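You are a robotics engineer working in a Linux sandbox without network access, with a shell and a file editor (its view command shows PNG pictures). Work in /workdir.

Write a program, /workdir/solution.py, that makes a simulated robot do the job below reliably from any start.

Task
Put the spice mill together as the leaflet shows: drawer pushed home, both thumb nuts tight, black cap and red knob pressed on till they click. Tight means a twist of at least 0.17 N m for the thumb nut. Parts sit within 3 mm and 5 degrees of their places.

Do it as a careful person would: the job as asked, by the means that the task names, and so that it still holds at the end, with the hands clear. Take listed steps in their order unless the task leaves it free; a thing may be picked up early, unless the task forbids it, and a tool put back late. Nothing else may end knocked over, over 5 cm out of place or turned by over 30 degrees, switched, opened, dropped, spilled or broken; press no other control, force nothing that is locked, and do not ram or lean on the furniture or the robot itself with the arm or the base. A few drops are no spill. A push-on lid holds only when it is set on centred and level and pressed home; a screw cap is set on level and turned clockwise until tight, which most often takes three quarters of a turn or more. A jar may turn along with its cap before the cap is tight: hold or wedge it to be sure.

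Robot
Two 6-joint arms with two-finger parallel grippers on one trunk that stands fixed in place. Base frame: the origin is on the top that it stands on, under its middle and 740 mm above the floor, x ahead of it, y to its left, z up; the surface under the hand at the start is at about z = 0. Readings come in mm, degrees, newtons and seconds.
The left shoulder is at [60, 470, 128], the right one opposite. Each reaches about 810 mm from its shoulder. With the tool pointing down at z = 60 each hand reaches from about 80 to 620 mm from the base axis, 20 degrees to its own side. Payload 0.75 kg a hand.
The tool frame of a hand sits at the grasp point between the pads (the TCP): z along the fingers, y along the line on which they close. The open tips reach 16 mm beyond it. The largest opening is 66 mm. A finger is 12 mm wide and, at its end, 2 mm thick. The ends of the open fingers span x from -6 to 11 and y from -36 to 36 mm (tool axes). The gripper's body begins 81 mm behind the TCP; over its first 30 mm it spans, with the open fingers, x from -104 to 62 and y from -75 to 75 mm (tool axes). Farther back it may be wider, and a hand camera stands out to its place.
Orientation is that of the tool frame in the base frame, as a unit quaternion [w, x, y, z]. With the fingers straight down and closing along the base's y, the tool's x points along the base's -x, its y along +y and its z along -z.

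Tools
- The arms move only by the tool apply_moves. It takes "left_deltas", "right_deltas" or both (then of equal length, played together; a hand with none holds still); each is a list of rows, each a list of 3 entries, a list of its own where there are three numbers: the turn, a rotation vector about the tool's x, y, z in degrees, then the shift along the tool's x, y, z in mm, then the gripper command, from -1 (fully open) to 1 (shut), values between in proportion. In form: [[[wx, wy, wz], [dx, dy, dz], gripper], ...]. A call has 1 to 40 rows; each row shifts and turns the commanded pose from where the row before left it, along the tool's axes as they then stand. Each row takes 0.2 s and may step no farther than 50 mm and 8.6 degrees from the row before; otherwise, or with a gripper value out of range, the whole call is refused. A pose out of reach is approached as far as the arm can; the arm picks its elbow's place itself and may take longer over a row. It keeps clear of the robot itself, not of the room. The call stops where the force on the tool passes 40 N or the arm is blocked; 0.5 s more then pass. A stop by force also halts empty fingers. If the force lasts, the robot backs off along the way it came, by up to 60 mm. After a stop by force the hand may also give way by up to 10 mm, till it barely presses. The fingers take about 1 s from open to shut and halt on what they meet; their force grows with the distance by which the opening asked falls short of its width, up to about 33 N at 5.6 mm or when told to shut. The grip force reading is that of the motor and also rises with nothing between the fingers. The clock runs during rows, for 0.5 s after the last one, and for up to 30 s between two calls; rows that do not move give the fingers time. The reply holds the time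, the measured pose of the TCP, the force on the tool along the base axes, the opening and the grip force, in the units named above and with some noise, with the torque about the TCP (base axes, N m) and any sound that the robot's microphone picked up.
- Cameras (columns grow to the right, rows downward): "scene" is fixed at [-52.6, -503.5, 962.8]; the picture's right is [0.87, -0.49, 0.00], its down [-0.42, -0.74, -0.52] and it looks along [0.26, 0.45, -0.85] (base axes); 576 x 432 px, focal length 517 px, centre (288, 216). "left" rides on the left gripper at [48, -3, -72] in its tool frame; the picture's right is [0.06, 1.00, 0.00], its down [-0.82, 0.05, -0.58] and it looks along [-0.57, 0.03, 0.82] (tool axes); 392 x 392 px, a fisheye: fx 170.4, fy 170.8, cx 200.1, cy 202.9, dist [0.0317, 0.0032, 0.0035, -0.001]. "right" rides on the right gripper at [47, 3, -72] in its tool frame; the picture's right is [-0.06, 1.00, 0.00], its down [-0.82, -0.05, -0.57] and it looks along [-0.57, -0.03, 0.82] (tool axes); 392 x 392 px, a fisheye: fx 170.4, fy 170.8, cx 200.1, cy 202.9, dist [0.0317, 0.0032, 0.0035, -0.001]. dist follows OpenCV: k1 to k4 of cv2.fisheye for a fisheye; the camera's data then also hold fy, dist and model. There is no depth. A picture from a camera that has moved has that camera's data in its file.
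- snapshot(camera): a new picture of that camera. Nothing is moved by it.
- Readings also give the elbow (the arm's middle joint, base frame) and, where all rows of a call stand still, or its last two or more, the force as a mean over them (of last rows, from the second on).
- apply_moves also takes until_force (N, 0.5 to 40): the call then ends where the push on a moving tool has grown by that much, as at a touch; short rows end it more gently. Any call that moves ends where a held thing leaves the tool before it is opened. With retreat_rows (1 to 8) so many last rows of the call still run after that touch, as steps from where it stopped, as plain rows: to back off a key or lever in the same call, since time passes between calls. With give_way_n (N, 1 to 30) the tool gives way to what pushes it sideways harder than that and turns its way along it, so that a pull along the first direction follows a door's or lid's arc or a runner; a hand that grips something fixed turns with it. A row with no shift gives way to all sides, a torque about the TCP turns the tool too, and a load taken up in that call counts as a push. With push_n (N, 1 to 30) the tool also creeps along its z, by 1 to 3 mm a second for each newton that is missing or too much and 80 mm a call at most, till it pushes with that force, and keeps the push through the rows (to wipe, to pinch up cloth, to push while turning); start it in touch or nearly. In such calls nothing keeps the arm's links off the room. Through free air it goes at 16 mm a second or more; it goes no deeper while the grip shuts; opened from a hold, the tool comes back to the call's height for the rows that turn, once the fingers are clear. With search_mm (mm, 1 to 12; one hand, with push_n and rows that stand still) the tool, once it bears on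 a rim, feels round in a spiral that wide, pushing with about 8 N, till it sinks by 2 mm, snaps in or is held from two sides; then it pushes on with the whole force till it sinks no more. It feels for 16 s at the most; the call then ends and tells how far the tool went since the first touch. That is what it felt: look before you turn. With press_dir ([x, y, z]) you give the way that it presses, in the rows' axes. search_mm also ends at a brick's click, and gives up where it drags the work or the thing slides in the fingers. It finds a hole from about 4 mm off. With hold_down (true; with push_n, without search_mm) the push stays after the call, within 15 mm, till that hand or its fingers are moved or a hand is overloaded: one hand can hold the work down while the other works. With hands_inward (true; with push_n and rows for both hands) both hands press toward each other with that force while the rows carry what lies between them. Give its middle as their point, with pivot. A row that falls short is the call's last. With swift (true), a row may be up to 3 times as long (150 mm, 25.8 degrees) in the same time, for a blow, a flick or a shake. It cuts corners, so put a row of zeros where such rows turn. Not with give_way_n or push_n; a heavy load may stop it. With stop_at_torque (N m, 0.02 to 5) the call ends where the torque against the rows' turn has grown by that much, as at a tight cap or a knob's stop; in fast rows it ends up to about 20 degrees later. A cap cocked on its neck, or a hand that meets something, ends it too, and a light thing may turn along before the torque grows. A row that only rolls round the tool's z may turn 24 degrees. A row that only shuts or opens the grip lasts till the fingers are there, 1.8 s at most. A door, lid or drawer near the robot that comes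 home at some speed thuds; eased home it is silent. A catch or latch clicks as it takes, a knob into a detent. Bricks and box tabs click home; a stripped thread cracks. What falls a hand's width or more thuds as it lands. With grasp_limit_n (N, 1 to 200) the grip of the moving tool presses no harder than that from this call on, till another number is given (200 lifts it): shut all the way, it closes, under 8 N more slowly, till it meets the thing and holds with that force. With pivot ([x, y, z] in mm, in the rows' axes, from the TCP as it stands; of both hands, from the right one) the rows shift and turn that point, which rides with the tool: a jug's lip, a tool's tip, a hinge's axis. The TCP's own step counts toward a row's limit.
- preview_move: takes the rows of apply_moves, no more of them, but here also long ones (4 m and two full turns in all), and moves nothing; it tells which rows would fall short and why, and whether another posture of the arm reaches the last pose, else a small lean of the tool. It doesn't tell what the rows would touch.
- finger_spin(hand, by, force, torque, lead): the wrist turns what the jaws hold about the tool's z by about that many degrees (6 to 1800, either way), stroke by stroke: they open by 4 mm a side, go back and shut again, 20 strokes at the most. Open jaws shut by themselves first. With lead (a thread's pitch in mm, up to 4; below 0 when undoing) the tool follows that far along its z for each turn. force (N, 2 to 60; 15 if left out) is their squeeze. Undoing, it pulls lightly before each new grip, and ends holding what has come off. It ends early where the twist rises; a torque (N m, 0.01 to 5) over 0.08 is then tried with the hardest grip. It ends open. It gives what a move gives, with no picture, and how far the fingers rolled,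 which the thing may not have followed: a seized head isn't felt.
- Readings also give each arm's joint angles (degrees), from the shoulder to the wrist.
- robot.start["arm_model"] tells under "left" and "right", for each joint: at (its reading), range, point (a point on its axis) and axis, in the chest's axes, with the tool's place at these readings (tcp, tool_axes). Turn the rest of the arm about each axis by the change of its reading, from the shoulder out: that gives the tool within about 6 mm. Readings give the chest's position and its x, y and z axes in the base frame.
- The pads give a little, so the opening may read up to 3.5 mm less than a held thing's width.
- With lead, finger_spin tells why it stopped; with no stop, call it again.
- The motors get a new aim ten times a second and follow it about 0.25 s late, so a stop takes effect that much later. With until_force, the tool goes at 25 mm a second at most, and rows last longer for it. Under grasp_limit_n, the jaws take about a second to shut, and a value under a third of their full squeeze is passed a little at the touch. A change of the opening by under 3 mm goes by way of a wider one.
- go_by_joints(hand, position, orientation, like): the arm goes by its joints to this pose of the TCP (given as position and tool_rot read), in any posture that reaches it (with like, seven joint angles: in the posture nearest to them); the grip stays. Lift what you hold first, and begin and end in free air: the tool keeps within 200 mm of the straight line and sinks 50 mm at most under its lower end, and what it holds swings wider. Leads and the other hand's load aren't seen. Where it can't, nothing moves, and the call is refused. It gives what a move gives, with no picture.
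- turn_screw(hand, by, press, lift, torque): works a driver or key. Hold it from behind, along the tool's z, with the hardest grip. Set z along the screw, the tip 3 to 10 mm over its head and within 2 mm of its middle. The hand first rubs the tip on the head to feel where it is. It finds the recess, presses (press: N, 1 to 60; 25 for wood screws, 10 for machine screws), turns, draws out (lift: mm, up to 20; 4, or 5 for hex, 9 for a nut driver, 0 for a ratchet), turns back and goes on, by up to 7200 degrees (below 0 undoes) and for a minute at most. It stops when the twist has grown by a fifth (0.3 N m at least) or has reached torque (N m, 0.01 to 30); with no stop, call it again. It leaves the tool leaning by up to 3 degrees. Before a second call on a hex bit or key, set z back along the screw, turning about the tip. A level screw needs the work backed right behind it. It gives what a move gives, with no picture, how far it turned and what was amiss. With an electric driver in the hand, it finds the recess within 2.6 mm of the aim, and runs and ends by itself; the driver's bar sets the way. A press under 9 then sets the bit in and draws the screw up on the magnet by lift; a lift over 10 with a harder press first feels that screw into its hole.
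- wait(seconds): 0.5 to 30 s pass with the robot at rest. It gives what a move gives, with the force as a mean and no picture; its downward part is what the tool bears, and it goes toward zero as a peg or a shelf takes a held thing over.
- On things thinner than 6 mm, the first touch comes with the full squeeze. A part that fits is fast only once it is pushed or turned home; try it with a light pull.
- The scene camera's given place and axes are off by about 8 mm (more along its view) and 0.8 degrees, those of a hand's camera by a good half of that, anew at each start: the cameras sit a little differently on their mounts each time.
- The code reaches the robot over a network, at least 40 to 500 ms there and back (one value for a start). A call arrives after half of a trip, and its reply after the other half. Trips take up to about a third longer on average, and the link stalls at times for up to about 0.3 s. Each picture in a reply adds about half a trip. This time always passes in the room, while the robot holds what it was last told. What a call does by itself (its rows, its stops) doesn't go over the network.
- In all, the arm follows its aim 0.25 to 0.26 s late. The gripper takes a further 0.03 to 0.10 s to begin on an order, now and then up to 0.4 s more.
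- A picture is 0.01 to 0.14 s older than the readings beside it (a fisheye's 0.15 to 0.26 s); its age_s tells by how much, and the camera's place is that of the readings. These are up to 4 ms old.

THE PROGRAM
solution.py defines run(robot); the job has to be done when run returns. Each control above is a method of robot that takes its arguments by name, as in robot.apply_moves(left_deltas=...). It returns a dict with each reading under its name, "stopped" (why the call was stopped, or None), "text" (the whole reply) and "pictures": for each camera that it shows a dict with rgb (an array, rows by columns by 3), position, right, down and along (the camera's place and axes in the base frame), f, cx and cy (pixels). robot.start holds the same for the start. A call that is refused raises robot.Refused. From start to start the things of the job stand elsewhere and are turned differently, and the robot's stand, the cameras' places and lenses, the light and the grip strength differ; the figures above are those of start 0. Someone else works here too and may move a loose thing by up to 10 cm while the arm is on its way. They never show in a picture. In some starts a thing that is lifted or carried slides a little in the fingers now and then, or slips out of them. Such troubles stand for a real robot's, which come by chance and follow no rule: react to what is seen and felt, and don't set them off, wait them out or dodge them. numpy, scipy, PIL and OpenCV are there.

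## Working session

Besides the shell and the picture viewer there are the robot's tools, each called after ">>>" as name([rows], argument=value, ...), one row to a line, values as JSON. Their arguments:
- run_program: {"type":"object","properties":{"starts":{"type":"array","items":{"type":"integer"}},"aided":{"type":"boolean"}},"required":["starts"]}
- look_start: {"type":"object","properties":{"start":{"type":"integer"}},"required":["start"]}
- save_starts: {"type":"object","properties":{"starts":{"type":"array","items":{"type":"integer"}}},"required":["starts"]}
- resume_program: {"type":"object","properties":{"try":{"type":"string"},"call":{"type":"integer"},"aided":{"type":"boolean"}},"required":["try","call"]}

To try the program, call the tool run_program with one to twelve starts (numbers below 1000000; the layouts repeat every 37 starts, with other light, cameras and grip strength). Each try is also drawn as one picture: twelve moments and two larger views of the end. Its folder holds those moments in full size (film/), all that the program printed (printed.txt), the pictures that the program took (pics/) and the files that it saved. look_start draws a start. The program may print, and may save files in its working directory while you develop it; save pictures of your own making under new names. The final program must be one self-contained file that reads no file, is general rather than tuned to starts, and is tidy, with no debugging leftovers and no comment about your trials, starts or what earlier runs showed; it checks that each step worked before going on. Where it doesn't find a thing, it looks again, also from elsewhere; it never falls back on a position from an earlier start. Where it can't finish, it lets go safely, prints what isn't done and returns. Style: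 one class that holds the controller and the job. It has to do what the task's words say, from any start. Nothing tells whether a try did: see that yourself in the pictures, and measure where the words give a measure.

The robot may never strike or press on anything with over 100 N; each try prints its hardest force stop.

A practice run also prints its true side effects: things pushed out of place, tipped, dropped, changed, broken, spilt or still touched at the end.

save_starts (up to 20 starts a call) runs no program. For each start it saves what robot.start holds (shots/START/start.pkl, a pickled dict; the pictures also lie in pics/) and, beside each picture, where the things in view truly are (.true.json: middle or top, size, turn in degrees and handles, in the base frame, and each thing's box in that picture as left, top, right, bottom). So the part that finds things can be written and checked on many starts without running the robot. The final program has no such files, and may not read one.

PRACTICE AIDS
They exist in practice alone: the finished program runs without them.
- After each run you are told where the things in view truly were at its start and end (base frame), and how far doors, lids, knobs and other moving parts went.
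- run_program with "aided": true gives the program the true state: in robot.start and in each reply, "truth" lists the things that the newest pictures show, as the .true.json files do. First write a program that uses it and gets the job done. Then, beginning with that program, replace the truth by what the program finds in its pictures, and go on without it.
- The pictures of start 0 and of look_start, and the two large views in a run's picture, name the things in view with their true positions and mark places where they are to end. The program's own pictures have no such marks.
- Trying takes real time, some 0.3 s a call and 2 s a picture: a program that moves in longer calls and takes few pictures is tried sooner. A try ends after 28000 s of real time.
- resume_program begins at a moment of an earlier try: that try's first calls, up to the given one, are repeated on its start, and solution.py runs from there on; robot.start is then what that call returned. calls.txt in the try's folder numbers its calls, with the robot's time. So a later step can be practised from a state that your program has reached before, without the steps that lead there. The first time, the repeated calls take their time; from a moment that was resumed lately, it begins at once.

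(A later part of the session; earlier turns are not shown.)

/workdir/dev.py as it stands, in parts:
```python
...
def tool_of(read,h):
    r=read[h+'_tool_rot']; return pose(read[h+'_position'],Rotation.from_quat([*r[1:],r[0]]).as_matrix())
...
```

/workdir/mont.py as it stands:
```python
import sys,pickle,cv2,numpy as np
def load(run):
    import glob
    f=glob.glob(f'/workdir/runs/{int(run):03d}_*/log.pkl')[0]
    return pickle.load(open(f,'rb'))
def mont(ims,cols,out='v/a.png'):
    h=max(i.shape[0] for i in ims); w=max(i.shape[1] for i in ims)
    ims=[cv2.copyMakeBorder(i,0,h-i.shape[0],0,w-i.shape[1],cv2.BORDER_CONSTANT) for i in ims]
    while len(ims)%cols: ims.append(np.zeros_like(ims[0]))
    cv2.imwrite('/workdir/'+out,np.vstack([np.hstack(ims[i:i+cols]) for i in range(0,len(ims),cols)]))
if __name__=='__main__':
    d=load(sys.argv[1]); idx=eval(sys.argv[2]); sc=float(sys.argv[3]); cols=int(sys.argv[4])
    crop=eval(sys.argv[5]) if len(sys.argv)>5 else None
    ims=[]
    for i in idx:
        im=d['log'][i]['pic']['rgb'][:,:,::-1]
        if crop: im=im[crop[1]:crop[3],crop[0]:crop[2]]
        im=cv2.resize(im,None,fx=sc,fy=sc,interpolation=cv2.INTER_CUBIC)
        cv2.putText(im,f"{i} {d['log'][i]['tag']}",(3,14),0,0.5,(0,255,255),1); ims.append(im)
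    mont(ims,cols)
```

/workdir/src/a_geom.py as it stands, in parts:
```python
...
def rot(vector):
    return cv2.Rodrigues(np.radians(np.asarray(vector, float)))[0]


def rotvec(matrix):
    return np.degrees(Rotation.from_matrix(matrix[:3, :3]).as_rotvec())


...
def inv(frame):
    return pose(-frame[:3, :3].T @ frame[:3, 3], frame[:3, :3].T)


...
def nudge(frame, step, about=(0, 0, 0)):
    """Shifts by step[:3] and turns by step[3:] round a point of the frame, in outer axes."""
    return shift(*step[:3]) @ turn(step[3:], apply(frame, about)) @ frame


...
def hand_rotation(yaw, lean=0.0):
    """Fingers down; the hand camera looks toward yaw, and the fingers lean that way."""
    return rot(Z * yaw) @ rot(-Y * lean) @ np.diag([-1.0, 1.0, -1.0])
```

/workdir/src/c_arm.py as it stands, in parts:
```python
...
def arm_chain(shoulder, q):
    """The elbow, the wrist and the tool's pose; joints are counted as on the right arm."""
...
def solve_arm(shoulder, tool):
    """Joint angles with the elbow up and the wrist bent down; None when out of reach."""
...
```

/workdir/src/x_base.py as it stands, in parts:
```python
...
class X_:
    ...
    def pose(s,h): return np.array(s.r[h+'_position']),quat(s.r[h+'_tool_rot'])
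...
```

```bash
cd /workdir; sed -i "s#f=glob.glob(f'/workdir/runs/{int(run):03d}_\*/log.pkl')\[0\]#run=str(run).split('.'); f=glob.glob(f'/workdir/runs/{int(run[0]):03d}_*{\"start\"+run[1] if run[1:] else \"\"}/log.pkl')[0]#" mont.py; cat > fr.py <<'E'
from dev import *
from scipy.optimize import least_squares
SH={'left':np.array([60,470,128.]),'right':np.array([60,-470,128.])}
def jac(sh,q):
    T=arm_chain(sh,q)[2]; J=[]
    for e in np.eye(6):
        U=arm_chain(sh,q+e*1e-3)[2]; J.append(np.r_[(U[:3,3]-T[:3,3])/1000/np.radians(1e-3),rotvec(U@inv(T))/1e-3])
    return np.array(J).T
for run in('7.14','7.28'):
    d=load(run); C=d['calls']
    print('snap',np.mean([c[3] for c in C if c[0]=='snapshot']),'moves',np.polyfit([len(list(c[1].values())[0]) for c in C if c[0]=='apply_moves'],[c[3] for c in C if c[0]=='apply_moves'],1))
    for h in SH:
        D=pose(); rec=[]
        for n,kw,r,_,_ in C:
            if h+'_deltas' in kw:
                Ds=[D]
                for w,s,g in kw[h+'_deltas']: D=D@pose(s,rot(w)); Ds.append(D)
                rec.append((Ds,tool_of(r,h),np.r_[r[h+'_wrist_force'],r[h+'_wrist_torque']]))
        T0=pose(d['start'][h+'_position'],hand_rotation(0))
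        def data(x):
            o=[]
            for Ds,T,F in rec:
                qc=solve_arm(SH[h],nudge(T0,x)@Ds[-1]); qp=solve_arm(SH[h],nudge(T0,x)@Ds[-4]); q=solve_arm(SH[h],T)
                o.append((qc-q,qc-qp,jac(SH[h],q).T@F,q))
            return np.array(o)
        def f(x):
            o=data(x[:6]); return np.r_[(o[:,0]+o[:,2]*x[6:12]).ravel(),x[:6]*.01]
        s=least_squares(f,np.zeros(12)); o=data(s.x[:6]); print(run,h,'x0',s.x[:6].round(2),'deg/Nm',s.x[6:].round(2),'res',s.fun[:-6].reshape(-1,6).std(0).round(2))
        if run=='7.28':
            for a in o: print('  lag',a[0].round(2),'mv',a[1].round(1),'q',a[3][1:5].round())
E
python3 fr.py
```

```text
snap 1.5974395615713937 moves [0.1843376 0.9617625]
7.14 left x0 [-0.01  1.01  7.18 -0.07  0.2  -0.21] deg/Nm [ 0.55  0.13  0.07 -0.32  0.11  0.69] res [0.24 0.31 0.32 0.21 0.26 0.25]
7.14 right x0 [-1.1   0.36  4.09 -0.05  0.07  0.26] deg/Nm [-0.01  0.06  0.09 -1.16  0.36 -3.92] res [0.19 0.28 0.33 0.22 0.25 0.39]
snap 1.5459098724218516 moves [0.0824007  1.84372616]
7.28 left x0 [-149.14   76.29  116.78  -14.52   37.83  -45.9 ] deg/Nm [  18.53   -6.82    0.19   23.21    6.69 -178.68] res [18.1  20.75 14.72 25.71 21.78 52.13]
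  lag [-16.4  -25.39  25.62 -32.83  21.09  32.86] mv [ -3.4   1.7   8.6   0.2 -10.5  17.6] q [31. 72. -0. 78.]
  lag [-5.07  1.76  1.01  2.63 54.88  3.03] mv [ 4.1 -1.   4.8  0.1 -3.2  6.6] q [  1. 125. -58.  46.]
  lag [  8.27 -30.08   6.58 -81.05  18.32  92.95] mv [ -8.9  -7.6  18.8   0.5 -13.7  -4. ] q [  0. 124.  58.  45.]
  lag [ -3.53  -5.6    4.72 -22.82  33.14  42.71] mv [ -3.1  -4.5  14.2  -0.1 -10.1   1. ] q [ 6. 98.  0. 76.]
  lag [  9.02  18.55 -16.77   4.74  36.81  55.14] mv [15.4 -3.3  8.3  9.9 -5.   3.4] q [-25. 146.  -0.  59.]
  lag [-20.83  35.87 -31.58  28.47  33.35  -3.35] mv [ 3.1  0.7  9.8  3.8 -9.9  4.6] q [-22. 151. -36.  75.]
  lag [-15.42 -17.7   -0.16  19.34  -5.88 -51.15] mv [ 1.  -7.6 11.9  0.  -4.4  0.5] q [-30. 145. -13.  88.]
  lag [ 15.12 -10.86  -2.28   9.61  -0.83 -31.22] mv [  1.   -2.1  12.1   0.5 -10.   -0. ] q [  5. 132.  -4.  96.]
  lag [ 10.33   6.37  -4.44  11.2  -12.43 -31.57] mv [-4.8  0.2 -0.8 -2.9 -0.3 12.4] q [ -9. 128. -25. 109.]
  lag [-15.8    0.61  -1.3   21.35 -25.49 -46.86] mv [-3.6 -4.6 10.6 -0.4 -6.5 -2.3] q [-35. 141. -33. 101.]
  lag [-19.96  -3.41  -0.17  -1.56  -4.62 -27.6 ] mv [-2.2 -2.7  4.8 -2.1  0.3  5. ] q [-28. 126. -17. 125.]
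  lag [ 2.   24.32  6.48 -4.29  1.28 53.35] mv [ 2.1  1.8  5.7 -1.1 -4.9  8.2] q [-28. 126. -17. 125.]
  lag [ 52.03 -32.9    2.59   0.64   7.77 -28.85] mv [26.5 -4.4  4.2  2.1  9.2 19.3] q [-28. 125. -17. 125.]
  lag [ -19.27   -4.36    1.34   -1.05   -4.71 -116.76] mv [-1.4  2.5  4.4 -3.7 -2.3 -5.4] q [-27. 125. -18. 126.]
  lag [  7.26  37.57 -36.17  18.3   -3.62 -50.61] mv [  8.5  12.  -15.7   6.    4.4  21.2] q [-27. 123. -19. 125.]
7.28 right x0 [ 0.06 -0.02  0.79 -0.31  0.6   0.49] deg/Nm [-0.1   0.21  0.16 -0.3   0.03 -1.91] res [0.18 0.4  0.34 0.29 0.33 0.28]
  lag [-0.05  0.38 -0.67  0.16 -0.05 -0.45] mv [ -1.4  13.6 -10.8  -0.   -2.7 -14.2] q [51. 44.  0. 85.]
  lag [-0.17  0.64  0.06  0.45 -0.33 -0.32] mv [ 0.   3.5  4.5  2.8 -6.3 -5.6] q [29. 85. 38. 57.]
  lag [ 0.43 -0.55  0.26  0.26  0.16  0.38] mv [ 7.2 -8.7 10.9 -9.6 -0.  21. ] q [ -4. 128.   0.  56.]
  lag [ 0.17  0.32  0.61  0.44 -0.5   0.03] mv [  0.   10.6   7.3   9.6 -12.7 -15.8] q [ -9. 144.  50.  47.]
  lag [-0.13  0.13 -0.08 -0.43  0.43  0.09] mv [ -0.    6.3   7.9  -0.  -14.1   0. ] q [ 16. 106.   0.  58.]
  lag [-0.33 -0.61  0.08 -0.27 -0.18 -0.36] mv [ -4.3  -2.1   4.5  10.7  -3.  -23. ] q [  8. 126.  49.  46.]
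  lag [-0.16  0.24 -0.1   0.17  0.15  0.03] mv [  0.    3.6  10.1   0.  -13.7  -0. ] q [38. 70.  0. 72.]
  lag [-0.07 -0.88  0.19  0.38 -0.27 -0.53] mv [ -3.2  -3.3   6.4   9.3  -4.9 -19.8] q [24. 99. 42. 51.]
  lag [ 0.12 -0.64  0.28  0.04  0.09 -0.29] mv [ 1.8 -3.5  3.1 -9.4  2.2 19.8] q [  8. 112.   0.  60.]
  lag [-0.03  0.18  0.79 -0.21 -0.76  0.02] mv [ 0.1  6.5  4.5 -4.3 -7.5  9.1] q [  4. 127. -48.  59.]
  lag [-0.09  0.35  0.28 -0.06 -0.16  0.13] mv [ -0.    9.6   5.8   7.7 -10.  -14.1] q [  8. 128.  54.  52.]
  lag [ 0.17  0.19  0.54  0.15 -0.33 -0.02] mv [  0.    5.7   7.    0.  -12.7  -0. ] q [  8. 115.   0.  58.]
  lag [ 0.   -0.11 -0.68 -0.35  0.38  0.43] mv [-4.3 -3.7 -0.5 -0.   4.2 11.7] q [-21. 112.   0.  91.]
```

```bash
cd /workdir; ls -la; ls src; wc -l src/*.py *.py
```

```text
total 156
drwxr-xr-x  8 agent agent  4096 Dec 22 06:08 .
drwxr-xr-x 22 root  root   4096 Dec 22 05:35 ..
-rw-r--r--  1 agent agent  5677 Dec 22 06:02 dev.py
-rw-r--r--  1 agent agent 46522 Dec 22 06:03 e1.pkl
-rw-r--r--  1 agent agent  1842 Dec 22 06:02 e1.py
-rw-r--r--  1 agent agent  1476 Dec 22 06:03 e2.py
-rw-r--r--  1 agent agent  1422 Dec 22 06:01 f1.py
-rw-r--r--  1 agent agent  3149 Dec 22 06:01 f2.py
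-rw-r--r--  1 agent agent  1609 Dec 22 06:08 fr.py
-rw-r--r--  1 agent agent  3064 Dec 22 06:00 m1.pkl
-rw-r--r--  1 agent agent  1332 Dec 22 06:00 m1.py
-rw-r--r--  1 agent agent  1078 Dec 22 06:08 mont.py
drwxr-xr-x  2 agent agent  4096 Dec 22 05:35 pics
drwxr-xr-x  8 agent agent  4096 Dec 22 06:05 runs
drwxr-xr-x 42 agent agent  4096 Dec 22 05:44 shots
-rw-r--r--  1 agent agent 28154 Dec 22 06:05 solution.py
drwxr-xr-x  2 agent agent  4096 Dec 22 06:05 src
drwxr-xr-x  3 agent agent  4096 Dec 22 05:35 start0
-rw-r--r--  1 agent agent   895 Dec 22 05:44 tab.py
drwxr-xr-x  2 agent agent  4096 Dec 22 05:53 v
a_geom.py
b_shape.py
c_arm.py
d_vis.py
e_hand.py
x1.py
x2.py
x3.py
x_base.py
   79 src/a_geom.py
  122 src/b_shape.py
   38 src/c_arm.py
  160 src/d_vis.py
   72 src/e_hand.py
   38 src/x1.py
   41 src/x2.py
   65 src/x3.py
   57 src/x_base.py
   91 dev.py
   27 e1.py
   24 e2.py
   18 f1.py
   49 f2.py
   30 fr.py
   22 m1.py
   20 mont.py
  593 solution.py
   17 tab.py
 1563 total
```

```bash
cd /workdir; cat src/a_geom.py src/b_shape.py src/c_arm.py
```

```text
"""Puts the spice mill together in the order of its leaflet.

Lengths are in mm and angles in degrees; a pose is a 4 x 4 matrix. The parts are
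found by fitting the edges of their models to the hand cameras' pictures.
"""
from types import SimpleNamespace as Record

import cv2
import numpy as np
from scipy.spatial.transform import Rotation

X, Y, Z = np.eye(3)
norm = np.linalg.norm


# ---------------------------------------------------------------- geometry

def unit(v):
    return v / np.maximum(norm(v, axis=-1, keepdims=True), 1e-9)


def rot(vector):
    return cv2.Rodrigues(np.radians(np.asarray(vector, float)))[0]


def rotvec(matrix):
    return np.degrees(Rotation.from_matrix(matrix[:3, :3]).as_rotvec())


def pose(position=(0, 0, 0), rotation=None):
    out = np.eye(4)
    out[:3, 3] = position
    if rotation is not None:
        out[:3, :3] = rotation
    return out


def shift(x=0.0, y=0.0, z=0.0):
    return pose((x, y, z))


def turn(vector, about=(0, 0, 0)):
    rotation = rot(vector)
    return pose(about - rotation @ about, rotation)


def inv(frame):
    return pose(-frame[:3, :3].T @ frame[:3, 3], frame[:3, :3].T)


def apply(frame, points):
    return np.asarray(points, float) @ frame[:3, :3].T + frame[:3, 3]


def nudge(frame, step, about=(0, 0, 0)):
    """Shifts by step[:3] and turns by step[3:] round a point of the frame, in outer axes."""
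    return shift(*step[:3]) @ turn(step[3:], apply(frame, about)) @ frame


def angle(a, b):
    return float(np.degrees(np.arccos(np.clip(unit(a) @ unit(b), -1, 1))))


def swing(a, b):
    """The shortest rotation vector that takes direction a to direction b."""
    return unit(np.cross(a, b)) * angle(a, b)


def heading(v):
    return float(np.degrees(np.arctan2(v[1], v[0])))


def wrap(degrees, period=360.0):
    return (degrees + period / 2) % period - period / 2


def hand_rotation(yaw, lean=0.0):
    """Fingers down; the hand camera looks toward yaw, and the fingers lean that way."""
    return rot(Z * yaw) @ rot(-Y * lean) @ np.diag([-1.0, 1.0, -1.0])


# ---------------------------------------------------------------- shapes

def box(x, y, z, cut=False, edges=True):
    low, high = np.array([x, y, z], float).T
    return Record(kind='box', low=low, high=high, cut=cut, edges=edges)


def lathe(profile, at=(0, 0), cut=False, edges=True, axis=2):
    """A solid of revolution from (height, radius) pairs; it runs along z, or along y."""
    frame = shift(at[0], at[1]) if axis == 2 else shift(at[0], 0, at[1]) @ turn(-90 * X)
    return Record(kind='lathe', profile=np.array(profile, float), frame=frame, cut=cut,
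                  edges=edges)


def rod(radius, low, high, **more):
    return lathe([(low, radius), (high, radius)], **more)


def depth_in(solid, points):
    """About how far the points lie inside a solid; below zero outside."""
    if solid.kind == 'box':
        d = np.minimum(points - solid.low, solid.high - points)
        return np.minimum(np.minimum(d[..., 0], d[..., 1]), d[..., 2])
    local = apply(inv(solid.frame), points)
    heights, radii = solid.profile.T
    z = local[..., 2]
    across = np.interp(z, heights, radii) - np.hypot(local[..., 0], local[..., 1])
    return np.minimum(across, np.minimum(z - heights[0], heights[-1] - z))


def depth_in_shape(form, points):
    depth = np.full(points.shape[:-1], -1e3)
    for solid in form.solids:
        inside = depth_in(solid, points)
        if solid.cut:
            depth = np.minimum(depth, -inside - 0.01)
        else:
            depth = np.maximum(depth, inside)
    return depth


def shape(solids, spacing):
    """Samples the creases of the solids, and notes the cones whose outline depends on the view."""
    points, tangents, cones, corners = [], [], [], []
    for solid in solids:
        if solid.kind == 'box':
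            ends = (solid.low, solid.high)
            corners += ends
            for a in range(3 * solid.edges):
                b, c = (a + 1) % 3, (a + 2) % 3
                count = int(round((solid.high[a] - solid.low[a]) / spacing))
                for i, j in ((0, 0), (0, 1), (1, 0), (1, 1)):
                    line = np.zeros((count, 3))
                    line[:, a] = np.interp(np.arange(count) + 0.5, (0, count),
                                           (solid.low[a], solid.high[a]))
                    line[:, b], line[:, c] = ends[i][b], ends[j][c]
                    points.append(line)
                    tangents.append(np.tile(np.eye(3)[a], (count, 1)))
            continue
        profile, widest = solid.profile, solid.profile[:, 1].max()
        corners += list(apply(solid.frame, [(-widest, -widest, profile[0, 0]),
                                            (widest, widest, profile[-1, 0])]))
        if not solid.edges:
            continue
        slopes = np.arctan2(*np.diff(profile, axis=0).T[::-1])
        bends = np.abs(np.diff(np.r_[np.pi / 2, slopes, -np.pi / 2]))
        for (z, r), bend in zip(profile, bends):
            if bend > np.radians(32) and r > 1:
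                a = np.linspace(0, 2 * np.pi, max(10, int(2 * np.pi * r / spacing)), False)
                ring = np.c_[r * np.cos(a), r * np.sin(a), np.full(len(a), z)]
                points.append(apply(solid.frame, ring))
                tangents.append(np.c_[-np.sin(a), np.cos(a), 0 * a] @ solid.frame[:3, :3].T)
        for (z0, r0), (z1, r1) in zip(profile, profile[1:]):
            if not solid.cut and z1 - z0 > 0.5:
                count = max(1, int(round(np.hypot(z1 - z0, r1 - r0) / spacing * 1.5)))
                along = (np.arange(count) + 0.5) / count
                cones.append((solid.frame, z0 + along * (z1 - z0), r0 + along * (r1 - r0),
                              (r1 - r0) / (z1 - z0)))
    low, high = np.min(corners, axis=0), np.max(corners, axis=0)
    form = Record(solids=solids, cones=cones, low=low, high=high, middle=(low + high) / 2,
                  reach=norm(high - low) / 2)
    points = np.vstack(points or [np.zeros((0, 3))])
    tangents = np.vstack(tangents or [np.zeros((0, 3))])
    keep = np.abs(depth_in_shape(form, points)) < 0.1
    form.points, form.tangents = points[keep], tangents[keep]
    return form


def edges_seen_from(form, eye):
    """Crease and outline points with their tangents; the eye is given in the shape's frame."""
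    points, tangents = [form.points], [form.tangents]
    for frame, z, r, slope in form.cones:
        e = apply(inv(frame), eye)
        cosine = (r[0] + slope * (e[2] - z[0])) / max(np.hypot(e[0], e[1]), 1e-6)
        if abs(cosine) < 1:
            for side in (-1, 1):
                a = np.arctan2(e[1], e[0]) + side * np.arccos(cosine)
                out = np.array([np.cos(a), np.sin(a), 0.0])
                points.append(apply(frame, r[:, None] * out + z[:, None] * Z))
                tangents.append(np.tile(frame[:3, :3] @ unit(slope * out + Z), (len(z), 1)))
    return np.vstack(points), np.vstack(tangents)


def hidden_by(form, points, eye):
    """Which points the shape hides from the eye; all in the shape's frame."""
    way = eye - points
    length = norm(way, axis=1)
    way = way / length[:, None]
    safe = np.where(np.abs(way) < 1e-9, 1e-9, way)
    a, b = (form.low - points) / safe, (form.high - points) / safe
    first = np.maximum(np.minimum(a, b).max(1), 0.4)
    last = np.minimum(np.maximum(a, b).min(1), length)
    hidden = np.zeros(len(points), bool)
    through = np.flatnonzero(last > first)
    if len(through):
        steps = np.linspace(0, 1, 36) ** 1.7
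        t = first[through, None] + (last - first)[through, None] * steps
        samples = points[through, None] + t[..., None] * way[through, None]
        hidden[through] = (depth_in_shape(form, samples) > 0.15).any(1)
    return hidden


# ---------------------------------------------------------------- arm kinematics

UPPER_ARM = np.array([59.55, 0.0, 300.0])
FOREARM = 300.0
WRIST_TO_TCP = 199.7
JOINT_LOW = np.array([-175.0, -104.0, 2.0, -175.0, -105.0, -175.0])
JOINT_HIGH = np.array([175.0, 70.0, 178.0, 175.0, 126.0, 175.0])
FLANGE_TO_TOOL = np.array([[0.0, 0.0, 1.0], [0.0, 1.0, 0.0], [-1.0, 0.0, 0.0]])


def arm_chain(shoulder, q):
    """The elbow, the wrist and the tool's pose; joints are counted as on the right arm."""
    upper = rot(Z * q[0]) @ rot(Y * q[1])
    fore = upper @ rot(Y * (q[2] - 90))
    tool = fore @ rot(X * q[3]) @ rot(Y * q[4]) @ rot(X * q[5]) @ FLANGE_TO_TOOL
    elbow = shoulder + upper @ UPPER_ARM
    wrist = elbow + FOREARM * fore[:, 0]
    return elbow, wrist, pose(wrist + WRIST_TO_TCP * tool[:, 2], tool)


def solve_arm(shoulder, tool):
    """Joint angles with the elbow up and the wrist bent down; None when out of reach."""
    wrist = tool[:3, 3] - WRIST_TO_TCP * tool[:3, 2] - shoulder
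    out, span, upper = np.hypot(wrist[0], wrist[1]), norm(wrist), norm(UPPER_ARM)
    if not 60 < span < upper + FOREARM:
        return None
    crook = np.degrees(np.arctan2(UPPER_ARM[0], UPPER_ARM[2]))
    rise = np.arccos((upper ** 2 + span ** 2 - FOREARM ** 2) / (2 * upper * span))
    bend = np.arccos((span ** 2 - upper ** 2 - FOREARM ** 2) / (2 * upper * FOREARM))
    q0 = heading(wrist)
    q1 = np.degrees(np.arctan2(out, wrist[2]) - rise) - crook
    q2 = np.degrees(bend) + crook
    m = (rot(Z * q0) @ rot(Y * (q1 + q2 - 90))).T @ tool[:3, :3] @ FLANGE_TO_TOOL.T
    hand = np.degrees([np.arctan2(m[1, 0], -m[2, 0]), np.arccos(np.clip(m[0, 0], -1, 1)),
                       np.arctan2(m[0, 1], m[0, 2])])
    return np.array([q0, q1, q2, *hand])
```

```bash
cd /workdir; cat src/d_vis.py src/e_hand.py; cat dev.py
```

```text
# ---------------------------------------------------------------- pictures

def lens_of(picture):
    k = np.asarray(picture.get('dist', np.zeros(4)), float)
    return Record(focal=np.array([picture['f'], picture.get('fy', picture['f'])]), k=k,
                  centre=np.array([picture['cx'], picture['cy']]),
                  fisheye=picture.get('model') == 'fisheye')


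def bent(lens, theta):
    if not lens.fisheye:
        return np.tan(np.minimum(theta, 1.5))
    k, t = lens.k, theta * theta
    return theta * (1 + t * (k[0] + t * (k[1] + t * (k[2] + t * k[3]))))


def project(lens, points):
    """Pixels of points given in the camera's frame."""
    r = np.hypot(points[..., 0], points[..., 1]) + 1e-9
    scale = bent(lens, np.minimum(np.arctan2(r, points[..., 2]), 1.7)) / r
    return points[..., :2] * scale[..., None] * lens.focal + lens.centre


def rays(lens, pixels):
    """Unit directions of pixels in the camera's frame."""
    flat = (np.asarray(pixels, float) - lens.centre) / lens.focal
    r = norm(flat, axis=-1, keepdims=True) + 1e-9
    table = np.linspace(0, 1.5, 600)
    theta = np.interp(r, bent(lens, table), table)
    return np.concatenate([flat / r * np.sin(theta), np.cos(theta)], -1)


def sample(image, pixels):
    """Bilinear values of an image at an array of pixels; zero outside."""
    flat = pixels.reshape(-1, 2).astype(np.float32)
    count = len(flat)
    flat = np.vstack([flat, np.zeros((-count % 512 or 512, 2), np.float32)])
    values = cv2.remap(image, flat.reshape(-1, 512, 2), None, cv2.INTER_LINEAR)
    values = values.reshape(len(flat), -1)[:count]
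    return values.reshape(pixels.shape[:-1] + image.shape[2:])


def prepare(picture):
    """A view: a picture's colours and gradients, with its lens."""
    rgb = picture['rgb'].astype(np.float32) / 255
    lab = cv2.cvtColor(rgb, cv2.COLOR_RGB2Lab)
    soft = cv2.GaussianBlur(lab, (0, 0), 0.6)
    gx = cv2.Scharr(soft, cv2.CV_32F, 1, 0) / 32
    gy = cv2.Scharr(soft, cv2.CV_32F, 0, 1) / 32
    tensor = np.dstack([(gx * gx - gy * gy).sum(2), 2 * (gx * gy).sum(2),
                        (gx * gx + gy * gy).sum(2)])
    lens = lens_of(picture)
    rows, columns = np.indices(lab.shape[:2])
    radius = np.hypot(columns - lens.centre[0], rows - lens.centre[1])
    free = (radius < 192 if lens.fisheye else radius >= 0).astype(np.float32)
    return Record(rgb=rgb, lab=lab, gx=gx, gy=gy, tensor=tensor, lens=lens, free=free, fields={})


def edge_field(view, blur):
    """Edge direction, as a doubled angle, weighted by how clear the edge is."""
    if blur not in view.fields:
        field = view.tensor[..., :2] / (view.tensor[..., 2:] + 4.0) * view.free[..., None]
        view.fields[blur] = cv2.GaussianBlur(field, (0, 0), blur) if blur else field
    return view.fields[blur]


def visible_edges(view, form, place, covers=()):
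    """Edge points and tangents of a shape at a place in the camera's frame that show there."""
    eye = inv(place)[:3, 3]
    points, tangents = edges_seen_from(form, eye)
    keep = sample(view.free, project(view.lens, apply(place, points))) > 0.9
    points, tangents = points[keep], tangents[keep]
    keep = ~hidden_by(form, points, eye)
    for other, other_place in covers:
        back = inv(other_place)
        keep[keep] = ~hidden_by(other, apply(back @ place, points[keep]), back[:3, 3])
    return points[keep], tangents[keep]


def image_normals(lens, points, tangents):
    """Pixels and edge normals for points and tangents in the camera's frame, and how much
    of the tangent's length shows."""
    pixels = project(lens, points)
    along = project(lens, points + 0.1 * tangents) - pixels
    length = norm(along, axis=-1)
    shown = length * norm(points, axis=-1) / (0.1 * lens.focal[0])
    along = along / np.maximum(length, 1e-9)[..., None]
    return pixels, np.stack([along[..., 1], -along[..., 0]], -1), np.minimum(shown, 1)


def edge_support(view, pixels, normals, blur):
    """From -1 to 1: whether the picture has an edge there that runs the same way."""
    field = sample(edge_field(view, blur), pixels)
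    nx, ny = normals[..., 0], normals[..., 1]
    return field[..., 0] * (nx * nx - ny * ny) + field[..., 1] * 2 * nx * ny


def edge_peaks(view, pixels, normals, reach):
    """Offsets and strengths of the edges that cross each normal within reach."""
    offsets = np.arange(-np.ceil(reach), np.ceil(reach) + 0.1, 0.5)
    at = pixels[:, None] + offsets[:, None] * normals[:, None]
    gx, gy = sample(view.gx, at), sample(view.gy, at)
    nx, ny = normals[:, 0, None, None], normals[:, 1, None, None]
    across = ((gx * nx + gy * ny) ** 2).sum(2)
    along = ((gx * ny - gy * nx) ** 2).sum(2)
    size = np.sqrt(across)
    before, here, after = size[:, :-2], size[:, 1:-1], size[:, 2:]
    where = offsets[1:-1] + 0.25 * (after - before) / np.maximum(2 * here - before - after, 1e-6)
    clear = np.maximum(across - 3 * along, 0) / (across + 3.0) * (size / (size + 6.0)) ** 0.5
    peak = (here > before) & (here >= after)
    return np.where(peak, where, 0), clear[:, 1:-1] * peak * sample(view.free, at)[:, 1:-1]


def fit_edges(items, layout, sigma, reaches=(4, 3, 2, 1.5, 1.2), start=None):
    """Finds the numbers x for which the models' edges best lie on those in the pictures.

    items are (view, shape, covers); layout(x) gives each item's place in its camera's
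    frame, covers are (shape, place) in the same frame, and sigma is the spread of x round zero.
    """
    sigma = np.asarray(sigma, float)
    x = np.zeros(len(sigma)) if start is None else np.array(start, float)
    prior = np.diag(sigma ** -2.0)
    steps = np.diag(np.minimum(sigma, 1.0) * 0.02)
    edges, information, support, counts = None, prior, [], []
    for stage, reach in enumerate(reaches):
        places = layout(x)
        if stage % 2 == 0:
            edges = [visible_edges(view, form, place, covers)
                     for (view, form, covers), place in zip(items, places)]
        moved = [layout(x + step) for step in steps]
        slopes, wheres, strengths, counts = [], [], [], []
        for i, ((view, _, _), (points, tangents)) in enumerate(zip(items, edges)):
            inside = apply(places[i], points)
            pixels, normals, shown = image_normals(view.lens, inside,
                                                   tangents @ places[i][:3, :3].T)
            others = np.array([apply(m[i], points) for m in moved])
            slopes.append(((project(view.lens, others) - pixels) * normals).sum(2).T
                          / np.diag(steps))
            where, strength = edge_peaks(view, pixels, normals, 1.5 * reach + 1)
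            wheres.append(where)
            strengths.append(strength * np.minimum(1, 1.5 * shown)[:, None])
            counts.append(len(points))
        slope, where, strength = np.vstack(slopes), np.vstack(wheres), np.vstack(strengths)
        change = np.zeros(len(x))
        for width in reach * np.array([1.0, 0.8, 0.65, 0.5, 0.5]):
            miss = where - (slope @ change)[:, None]
            liking = strength * np.exp(-0.5 * (miss / width) ** 2)
            support = liking.max(1, initial=0)
            sharp = liking ** 3
            target = (sharp * where).sum(1) / (sharp.sum(1) + 1e-12)
            weight = support / max(0.6, width) ** 2
            information = (slope.T * weight) @ slope + prior
            change = np.linalg.solve(information, slope.T @ (weight * target) - prior @ x)
        x = x + change
    parts = np.split(support, np.cumsum(counts)[:-1])
    return Record(x=x, score=float(support.sum() / (len(support) + 5)), information=information,
                  scores=[float(p.sum() / (len(p) + 5)) for p in parts], counts=counts,
                  oddness=float(x @ prior @ x))


# ---------------------------------------------------------------- the hand

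TIP = 16.0
PAD_X = 3.5
FINGER_LINES = (((8.5, 0, 16), (-1.1, 0, 16), 6), ((-1.1, 0, 16), (-24, 6.33, -47.1), 24),
                ((8.5, 2.28, 16), (16.74, 18.87, -24.1), 16))
FINGER_CORNERS = np.array([(8.5, 0, 16), (-1.1, 0, 16), (8.5, 2.3, 16), (-27, 6.5, -56),
                           (-20, 8, -80), (20, 23, -36), (30, 24, -45), (33, 24, -55),
                           (30, 5, -47), (20, 26, -80)])


def finger_edges(width):
    """The fingers' outline as the hand camera sees it, in the tool's frame."""
    points, tangents = [], []
    for side in (-1, 1):
        for a, b, count in FINGER_LINES:
            a, b = ((np.array(p) + Y * width / 2) * (1, side, 1) for p in (a, b))
            along = (np.arange(count)[:, None] + 0.7) / (count + 0.4)
            points.append(a + along * (b - a))
            tangents.append(np.tile(unit(b - a), (count, 1)))
    return Record(points=np.vstack(points), tangents=np.vstack(tangents), cones=[], solids=[],
                  low=np.zeros(3), high=np.zeros(3))


def mask_fingers(view, mount, width):
    """Marks the fingers and the gripper's body as not free in a hand camera's view."""
    taken = np.zeros(view.free.shape, np.uint8)
    along = np.linspace(0, 1, 8)[:, None, None, None]
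    for side in (-1, 1):
        corners = (FINGER_CORNERS + Y * width / 2) * (1, side, 1)
        filled = (corners[:, None] * along + corners[None] * (1 - along)).reshape(-1, 3)
        pixels = project(view.lens, apply(inv(mount), filled))
        cv2.fillConvexPoly(taken, cv2.convexHull(np.round(pixels).astype(np.int32)), 1)
    taken[335:] = 1
    view.free = view.free * (cv2.dilate(taken, np.ones((5, 5), np.uint8)) == 0)
    view.fields = {}


def find_mount(views, nominal):
    """The camera's true seat on the hand, from views that show the fingers."""
    forms = [finger_edges(view.width) for view in views]
    offsets = np.stack(np.meshgrid(*[np.arange(-13, 14, 1.0)] * 3), -1).reshape(-1, 3)
    score = -0.0002 * (offsets ** 2).sum(1)
    for view, form in zip(views, forms):
        pixels, normals, _ = image_normals(view.lens,
                                           apply(inv(nominal), form.points - offsets[:, None]),
                                           (form.tangents @ nominal[:3, :3])[None])
        score = score + edge_support(view, pixels, normals, 1.0).mean(1)
    found = fit_edges([(view, form, ()) for view, form in zip(views, forms)],
                      lambda x: [inv(nudge(nominal, x))] * len(views),
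                      (12, 12, 12, 1, 1, 1), (2, 1.5, 1.2, 1.2),
                      np.r_[offsets[score.argmax()], 0, 0, 0])
    return nudge(nominal, found.x), found.score


def hand_balls(width):
    """Balls (x, y, z, radius) that fill the hand, in the tool's frame."""
    balls = []
    for z in (14.5, 11, 7, 2, -4, -12, -22, -33, -45, -58, -70):
        back = min(TIP - z, 66)
        radius = min(1.15 + 0.157 * back, 10)
        low, high = -1.1 - 0.363 * back + radius, 8.5 + 0.2 * back - radius
        high += 9 * (z < -40)
        for x in np.linspace(low, high, 2 + int((high - low) / radius / 1.6)):
            balls += [(x, side * (width / 2 + 0.1 * back + radius), z, radius) for side in (-1, 1)]
    balls += [(x, y, -92, 15) for x in (-20, 0, 20) for y in np.linspace(-62, 62, 8)]
    balls += [(x, y, -76, 10) for x in (-14, 14) for y in np.linspace(-60, 60, 7)]
    balls += [(52, 0, -78, 13), (38, 0, -88, 10), (-80, 0, -128, 30), (-50, 0, -130, 22),
              (0, 0, -125, 34), (0, 0, -160, 36), (0, 0, -200, 40)]
    return np.array(balls, float)
import pickle,glob,cv2,numpy as np,sys,json
from mont import mont,load
def lib(*names):
    g={}
    for n in names: exec(compile(open(f'/workdir/src/{n}.py').read(),f'/workdir/src/{n}.py','exec'),g)
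    return g
G=lib('a_geom','b_shape','c_arm','d_vis'); globals().update({k:v for k,v in G.items() if not k.startswith('__')})
def cam_of(p):
    R=np.array([p['right'],p['down'],p['along']]).T
    u,_,vt=np.linalg.svd(R); return pose(p['position'],u@vt)
def tool_of(read,h):
    r=read[h+'_tool_rot']; return pose(read[h+'_position'],Rotation.from_quat([*r[1:],r[0]]).as_matrix())
def q_of(read,h):
    s=1 if h=='right' else -1
    return np.array(read[h+'_joint angles'])[[0,1,3,4,5,6]]*[s,1,1,s,1,s]
def draw(view,shapes,sc=4,crop=None,pad=8,size=None):
    pts=[project(view.lens,apply(pl,visible_edges(view,f,pl,[(a,b) for a,b in shapes if a is not f])[0])) for f,pl in shapes]
    if crop is None:
        a=np.vstack(pts) if sum(map(len,pts)) else np.array([[0,0],[391,391.]]); lo=np.maximum(a.min(0)-pad,0).astype(int); hi=np.minimum(a.max(0)+pad,view.rgb.shape[1::-1]).astype(int); crop=(*lo,*hi)
    if size: sc=size/max(crop[2]-crop[0],crop[3]-crop[1])
    im=(view.rgb[crop[1]:crop[3],crop[0]:crop[2],::-1]*255).astype(np.uint8); im=cv2.resize(im,None,fx=sc,fy=sc,interpolation=cv2.INTER_CUBIC)
    for k,p in enumerate(pts):
        for u in (p-crop[:2]+0.5)*sc-0.5: cv2.circle(im,(int(u[0]*16),int(u[1]*16)),12,[(0,255,0),(255,255,0),(255,0,255),(0,255,255)][k%4],-1,cv2.LINE_AA,4)
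    return im
def coarse(view,form,place,sig,n=3000,blur=2.0,rounds=3,seed=0):
    rng=np.random.default_rng(seed); best=place
    for r in range(rounds):
        P,T=visible_edges(view,form,best); P,T=P[::2],T[::2]
        c=apply(best,form.middle)
        st=rng.normal(size=(n,6))*np.array(sig)*0.5**r; st[0]=0
        R=Rotation.from_rotvec(np.radians(st[:,3:])).as_matrix()
        Pc=np.einsum('nij,pj->npi',R,apply(best,P)-c)+c+st[:,None,:3]; Tc=np.einsum('nij,pj->npi',R,T@best[:3,:3].T)
        px,nn,_=image_normals(view.lens,Pc,Tc); s=edge_support(view,px,nn,blur*0.7**r).mean(1)
        best=nudge(best,st[s.argmax()],form.middle)
    return best
def refine(view,form,place,sig=(8,8,8,5,5,5),**k):
    f=fit_edges([(view,form,())],lambda x:[nudge(place,x,form.middle)],sig,**k)
    return nudge(place,f.x,form.middle),f
def ba(views,places,build,par,free,iters=4,reach=2,psig=2.0,sig=(3,3,3,2,2,2),verbose=True):
    """joint fit of shape parameters and one pose per view"""
    par=dict(par); par0=dict(par); n=len(views); m=len(free)
    for it in range(iters):
        form=build(par); alts=[build({**par,k:par[k]+1e-3}) for k in free]
        H=np.zeros((m+6*n,)*2); b=np.zeros(m+6*n); res=[]
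        for i,(v,pl) in enumerate(zip(views,places)):
            eye=inv(pl)[:3,3]; P,T=edges_seen_from(form,eye)
            keep=(sample(v.free,project(v.lens,apply(pl,P)))>.9)&~hidden_by(form,P,eye)
            px,nn,sh=image_normals(v.lens,apply(pl,P),T@pl[:3,:3].T)
            cols=[]
            for k,a in zip(free,alts):
                Q=edges_seen_from(a,eye)[0]
                if Q.shape!=P.shape:
                    from scipy.spatial import cKDTree
                    dd,j=cKDTree(Q).query(P); Q=np.where(dd[:,None]<.01,Q[j],P)
                cols.append(((project(v.lens,apply(pl,Q))-px)*nn).sum(1)/1e-3)
            for j in range(6):
                cols.append(((project(v.lens,apply(nudge(pl,np.eye(6)[j]*1e-3,form.middle),P))-px)*nn).sum(1)/1e-3)
            J=np.array(cols).T[keep]; wh,st=edge_peaks(v,px[keep],nn[keep],reach*1.5+1)
            lk=st*np.exp(-.5*(wh/(reach*.5))**2)*np.minimum(1,1.5*sh[keep])[:,None]; j=lk.argmax(1); r=wh[np.arange(len(j)),j]; w=lk.max(1)
            idx=np.r_[np.arange(m),m+6*i+np.arange(6)]
            H[np.ix_(idx,idx)]+=(J.T*w)@J; b[idx]+=J.T@(w*r); res.append(np.sqrt((w*r*r).sum()/(w.sum()+1e-9)))
        pr=np.r_[np.full(m,psig),np.tile(sig,n)]**-2.; b[:m]-=pr[:m]*[par[k]-par0[k] for k in free]
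        C=np.linalg.inv(H+np.diag(pr)); dx=C@b
        for k,d in zip(free,dx): par[k]+=d
        places=[nudge(pl,dx[m+6*i:m+6*i+6],form.middle) for i,pl in enumerate(places)]
    if verbose: print('rms %.2f'%np.mean(res),' '.join(f'{k}={par[k]:.2f}({np.sqrt(C[i,i])*.5:.2f})' for i,k in enumerate(free)))
    return par,places
def rough_fingers(view,w):
    g=cv2.GaussianBlur(view.lab[...,0],(0,0),1)
    cx=view.lens.centre[0]; m=np.zeros(g.shape,np.uint8)
    for s in(-1,1):
        t=cx+s*(w*.85-12)
        cv2.fillPoly(m,[np.array([(t,158),(t+s*25,152),(cx+s*200,185),(cx+s*200,392),(t+s*10,392)],np.int32)],1)
    view.free[m>0]=0; view.free[320:]=0
G=lib('a_geom','b_shape','c_arm','d_vis','e_hand'); globals().update({k:v for k,v in G.items() if not k.startswith('__')})
def views_of(run):
    d=load(run); st=d['start']; out=[]; mounts={}
    for h in('left','right'):
        vs=[]
        for p,w in [(st['pictures'][h],st[h+'_width'])]+[(l['pic'],l['read'][h+'_width']) for l in d['log'] if l['cam']==h and l['tag']=='fing' and l['read'][h+'_width']>15]:
            v=prepare(p); v.width=w; vs.append(v)
        mounts[h],sc=find_mount(vs,inv(tool_of(st,h))@cam_of(st['pictures'][h]))
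    for l in d['log']:
        h=l['cam']; v=prepare(l['pic']); v.hand=h; v.tag=l['tag']; v.l=l
        if h!='scene':
            v.width=l['read'][h+'_width']; mask_fingers(v,mounts[h],v.width); v.read=tool_of(l['read'],h); v.mount=mounts[h]; v.cam=v.read@mounts[h]; v.q=q_of(l['read'],h)
        else: v.cam=cam_of(l['pic'])
        out.append(v)
    return d,out
def tpose(d,name,i=0):
    t=[t for t in d['start']['truth'] if t['name']==name][i]; return pose([*t['centre'][:2],0],rot(Z*t['yaw']))
```

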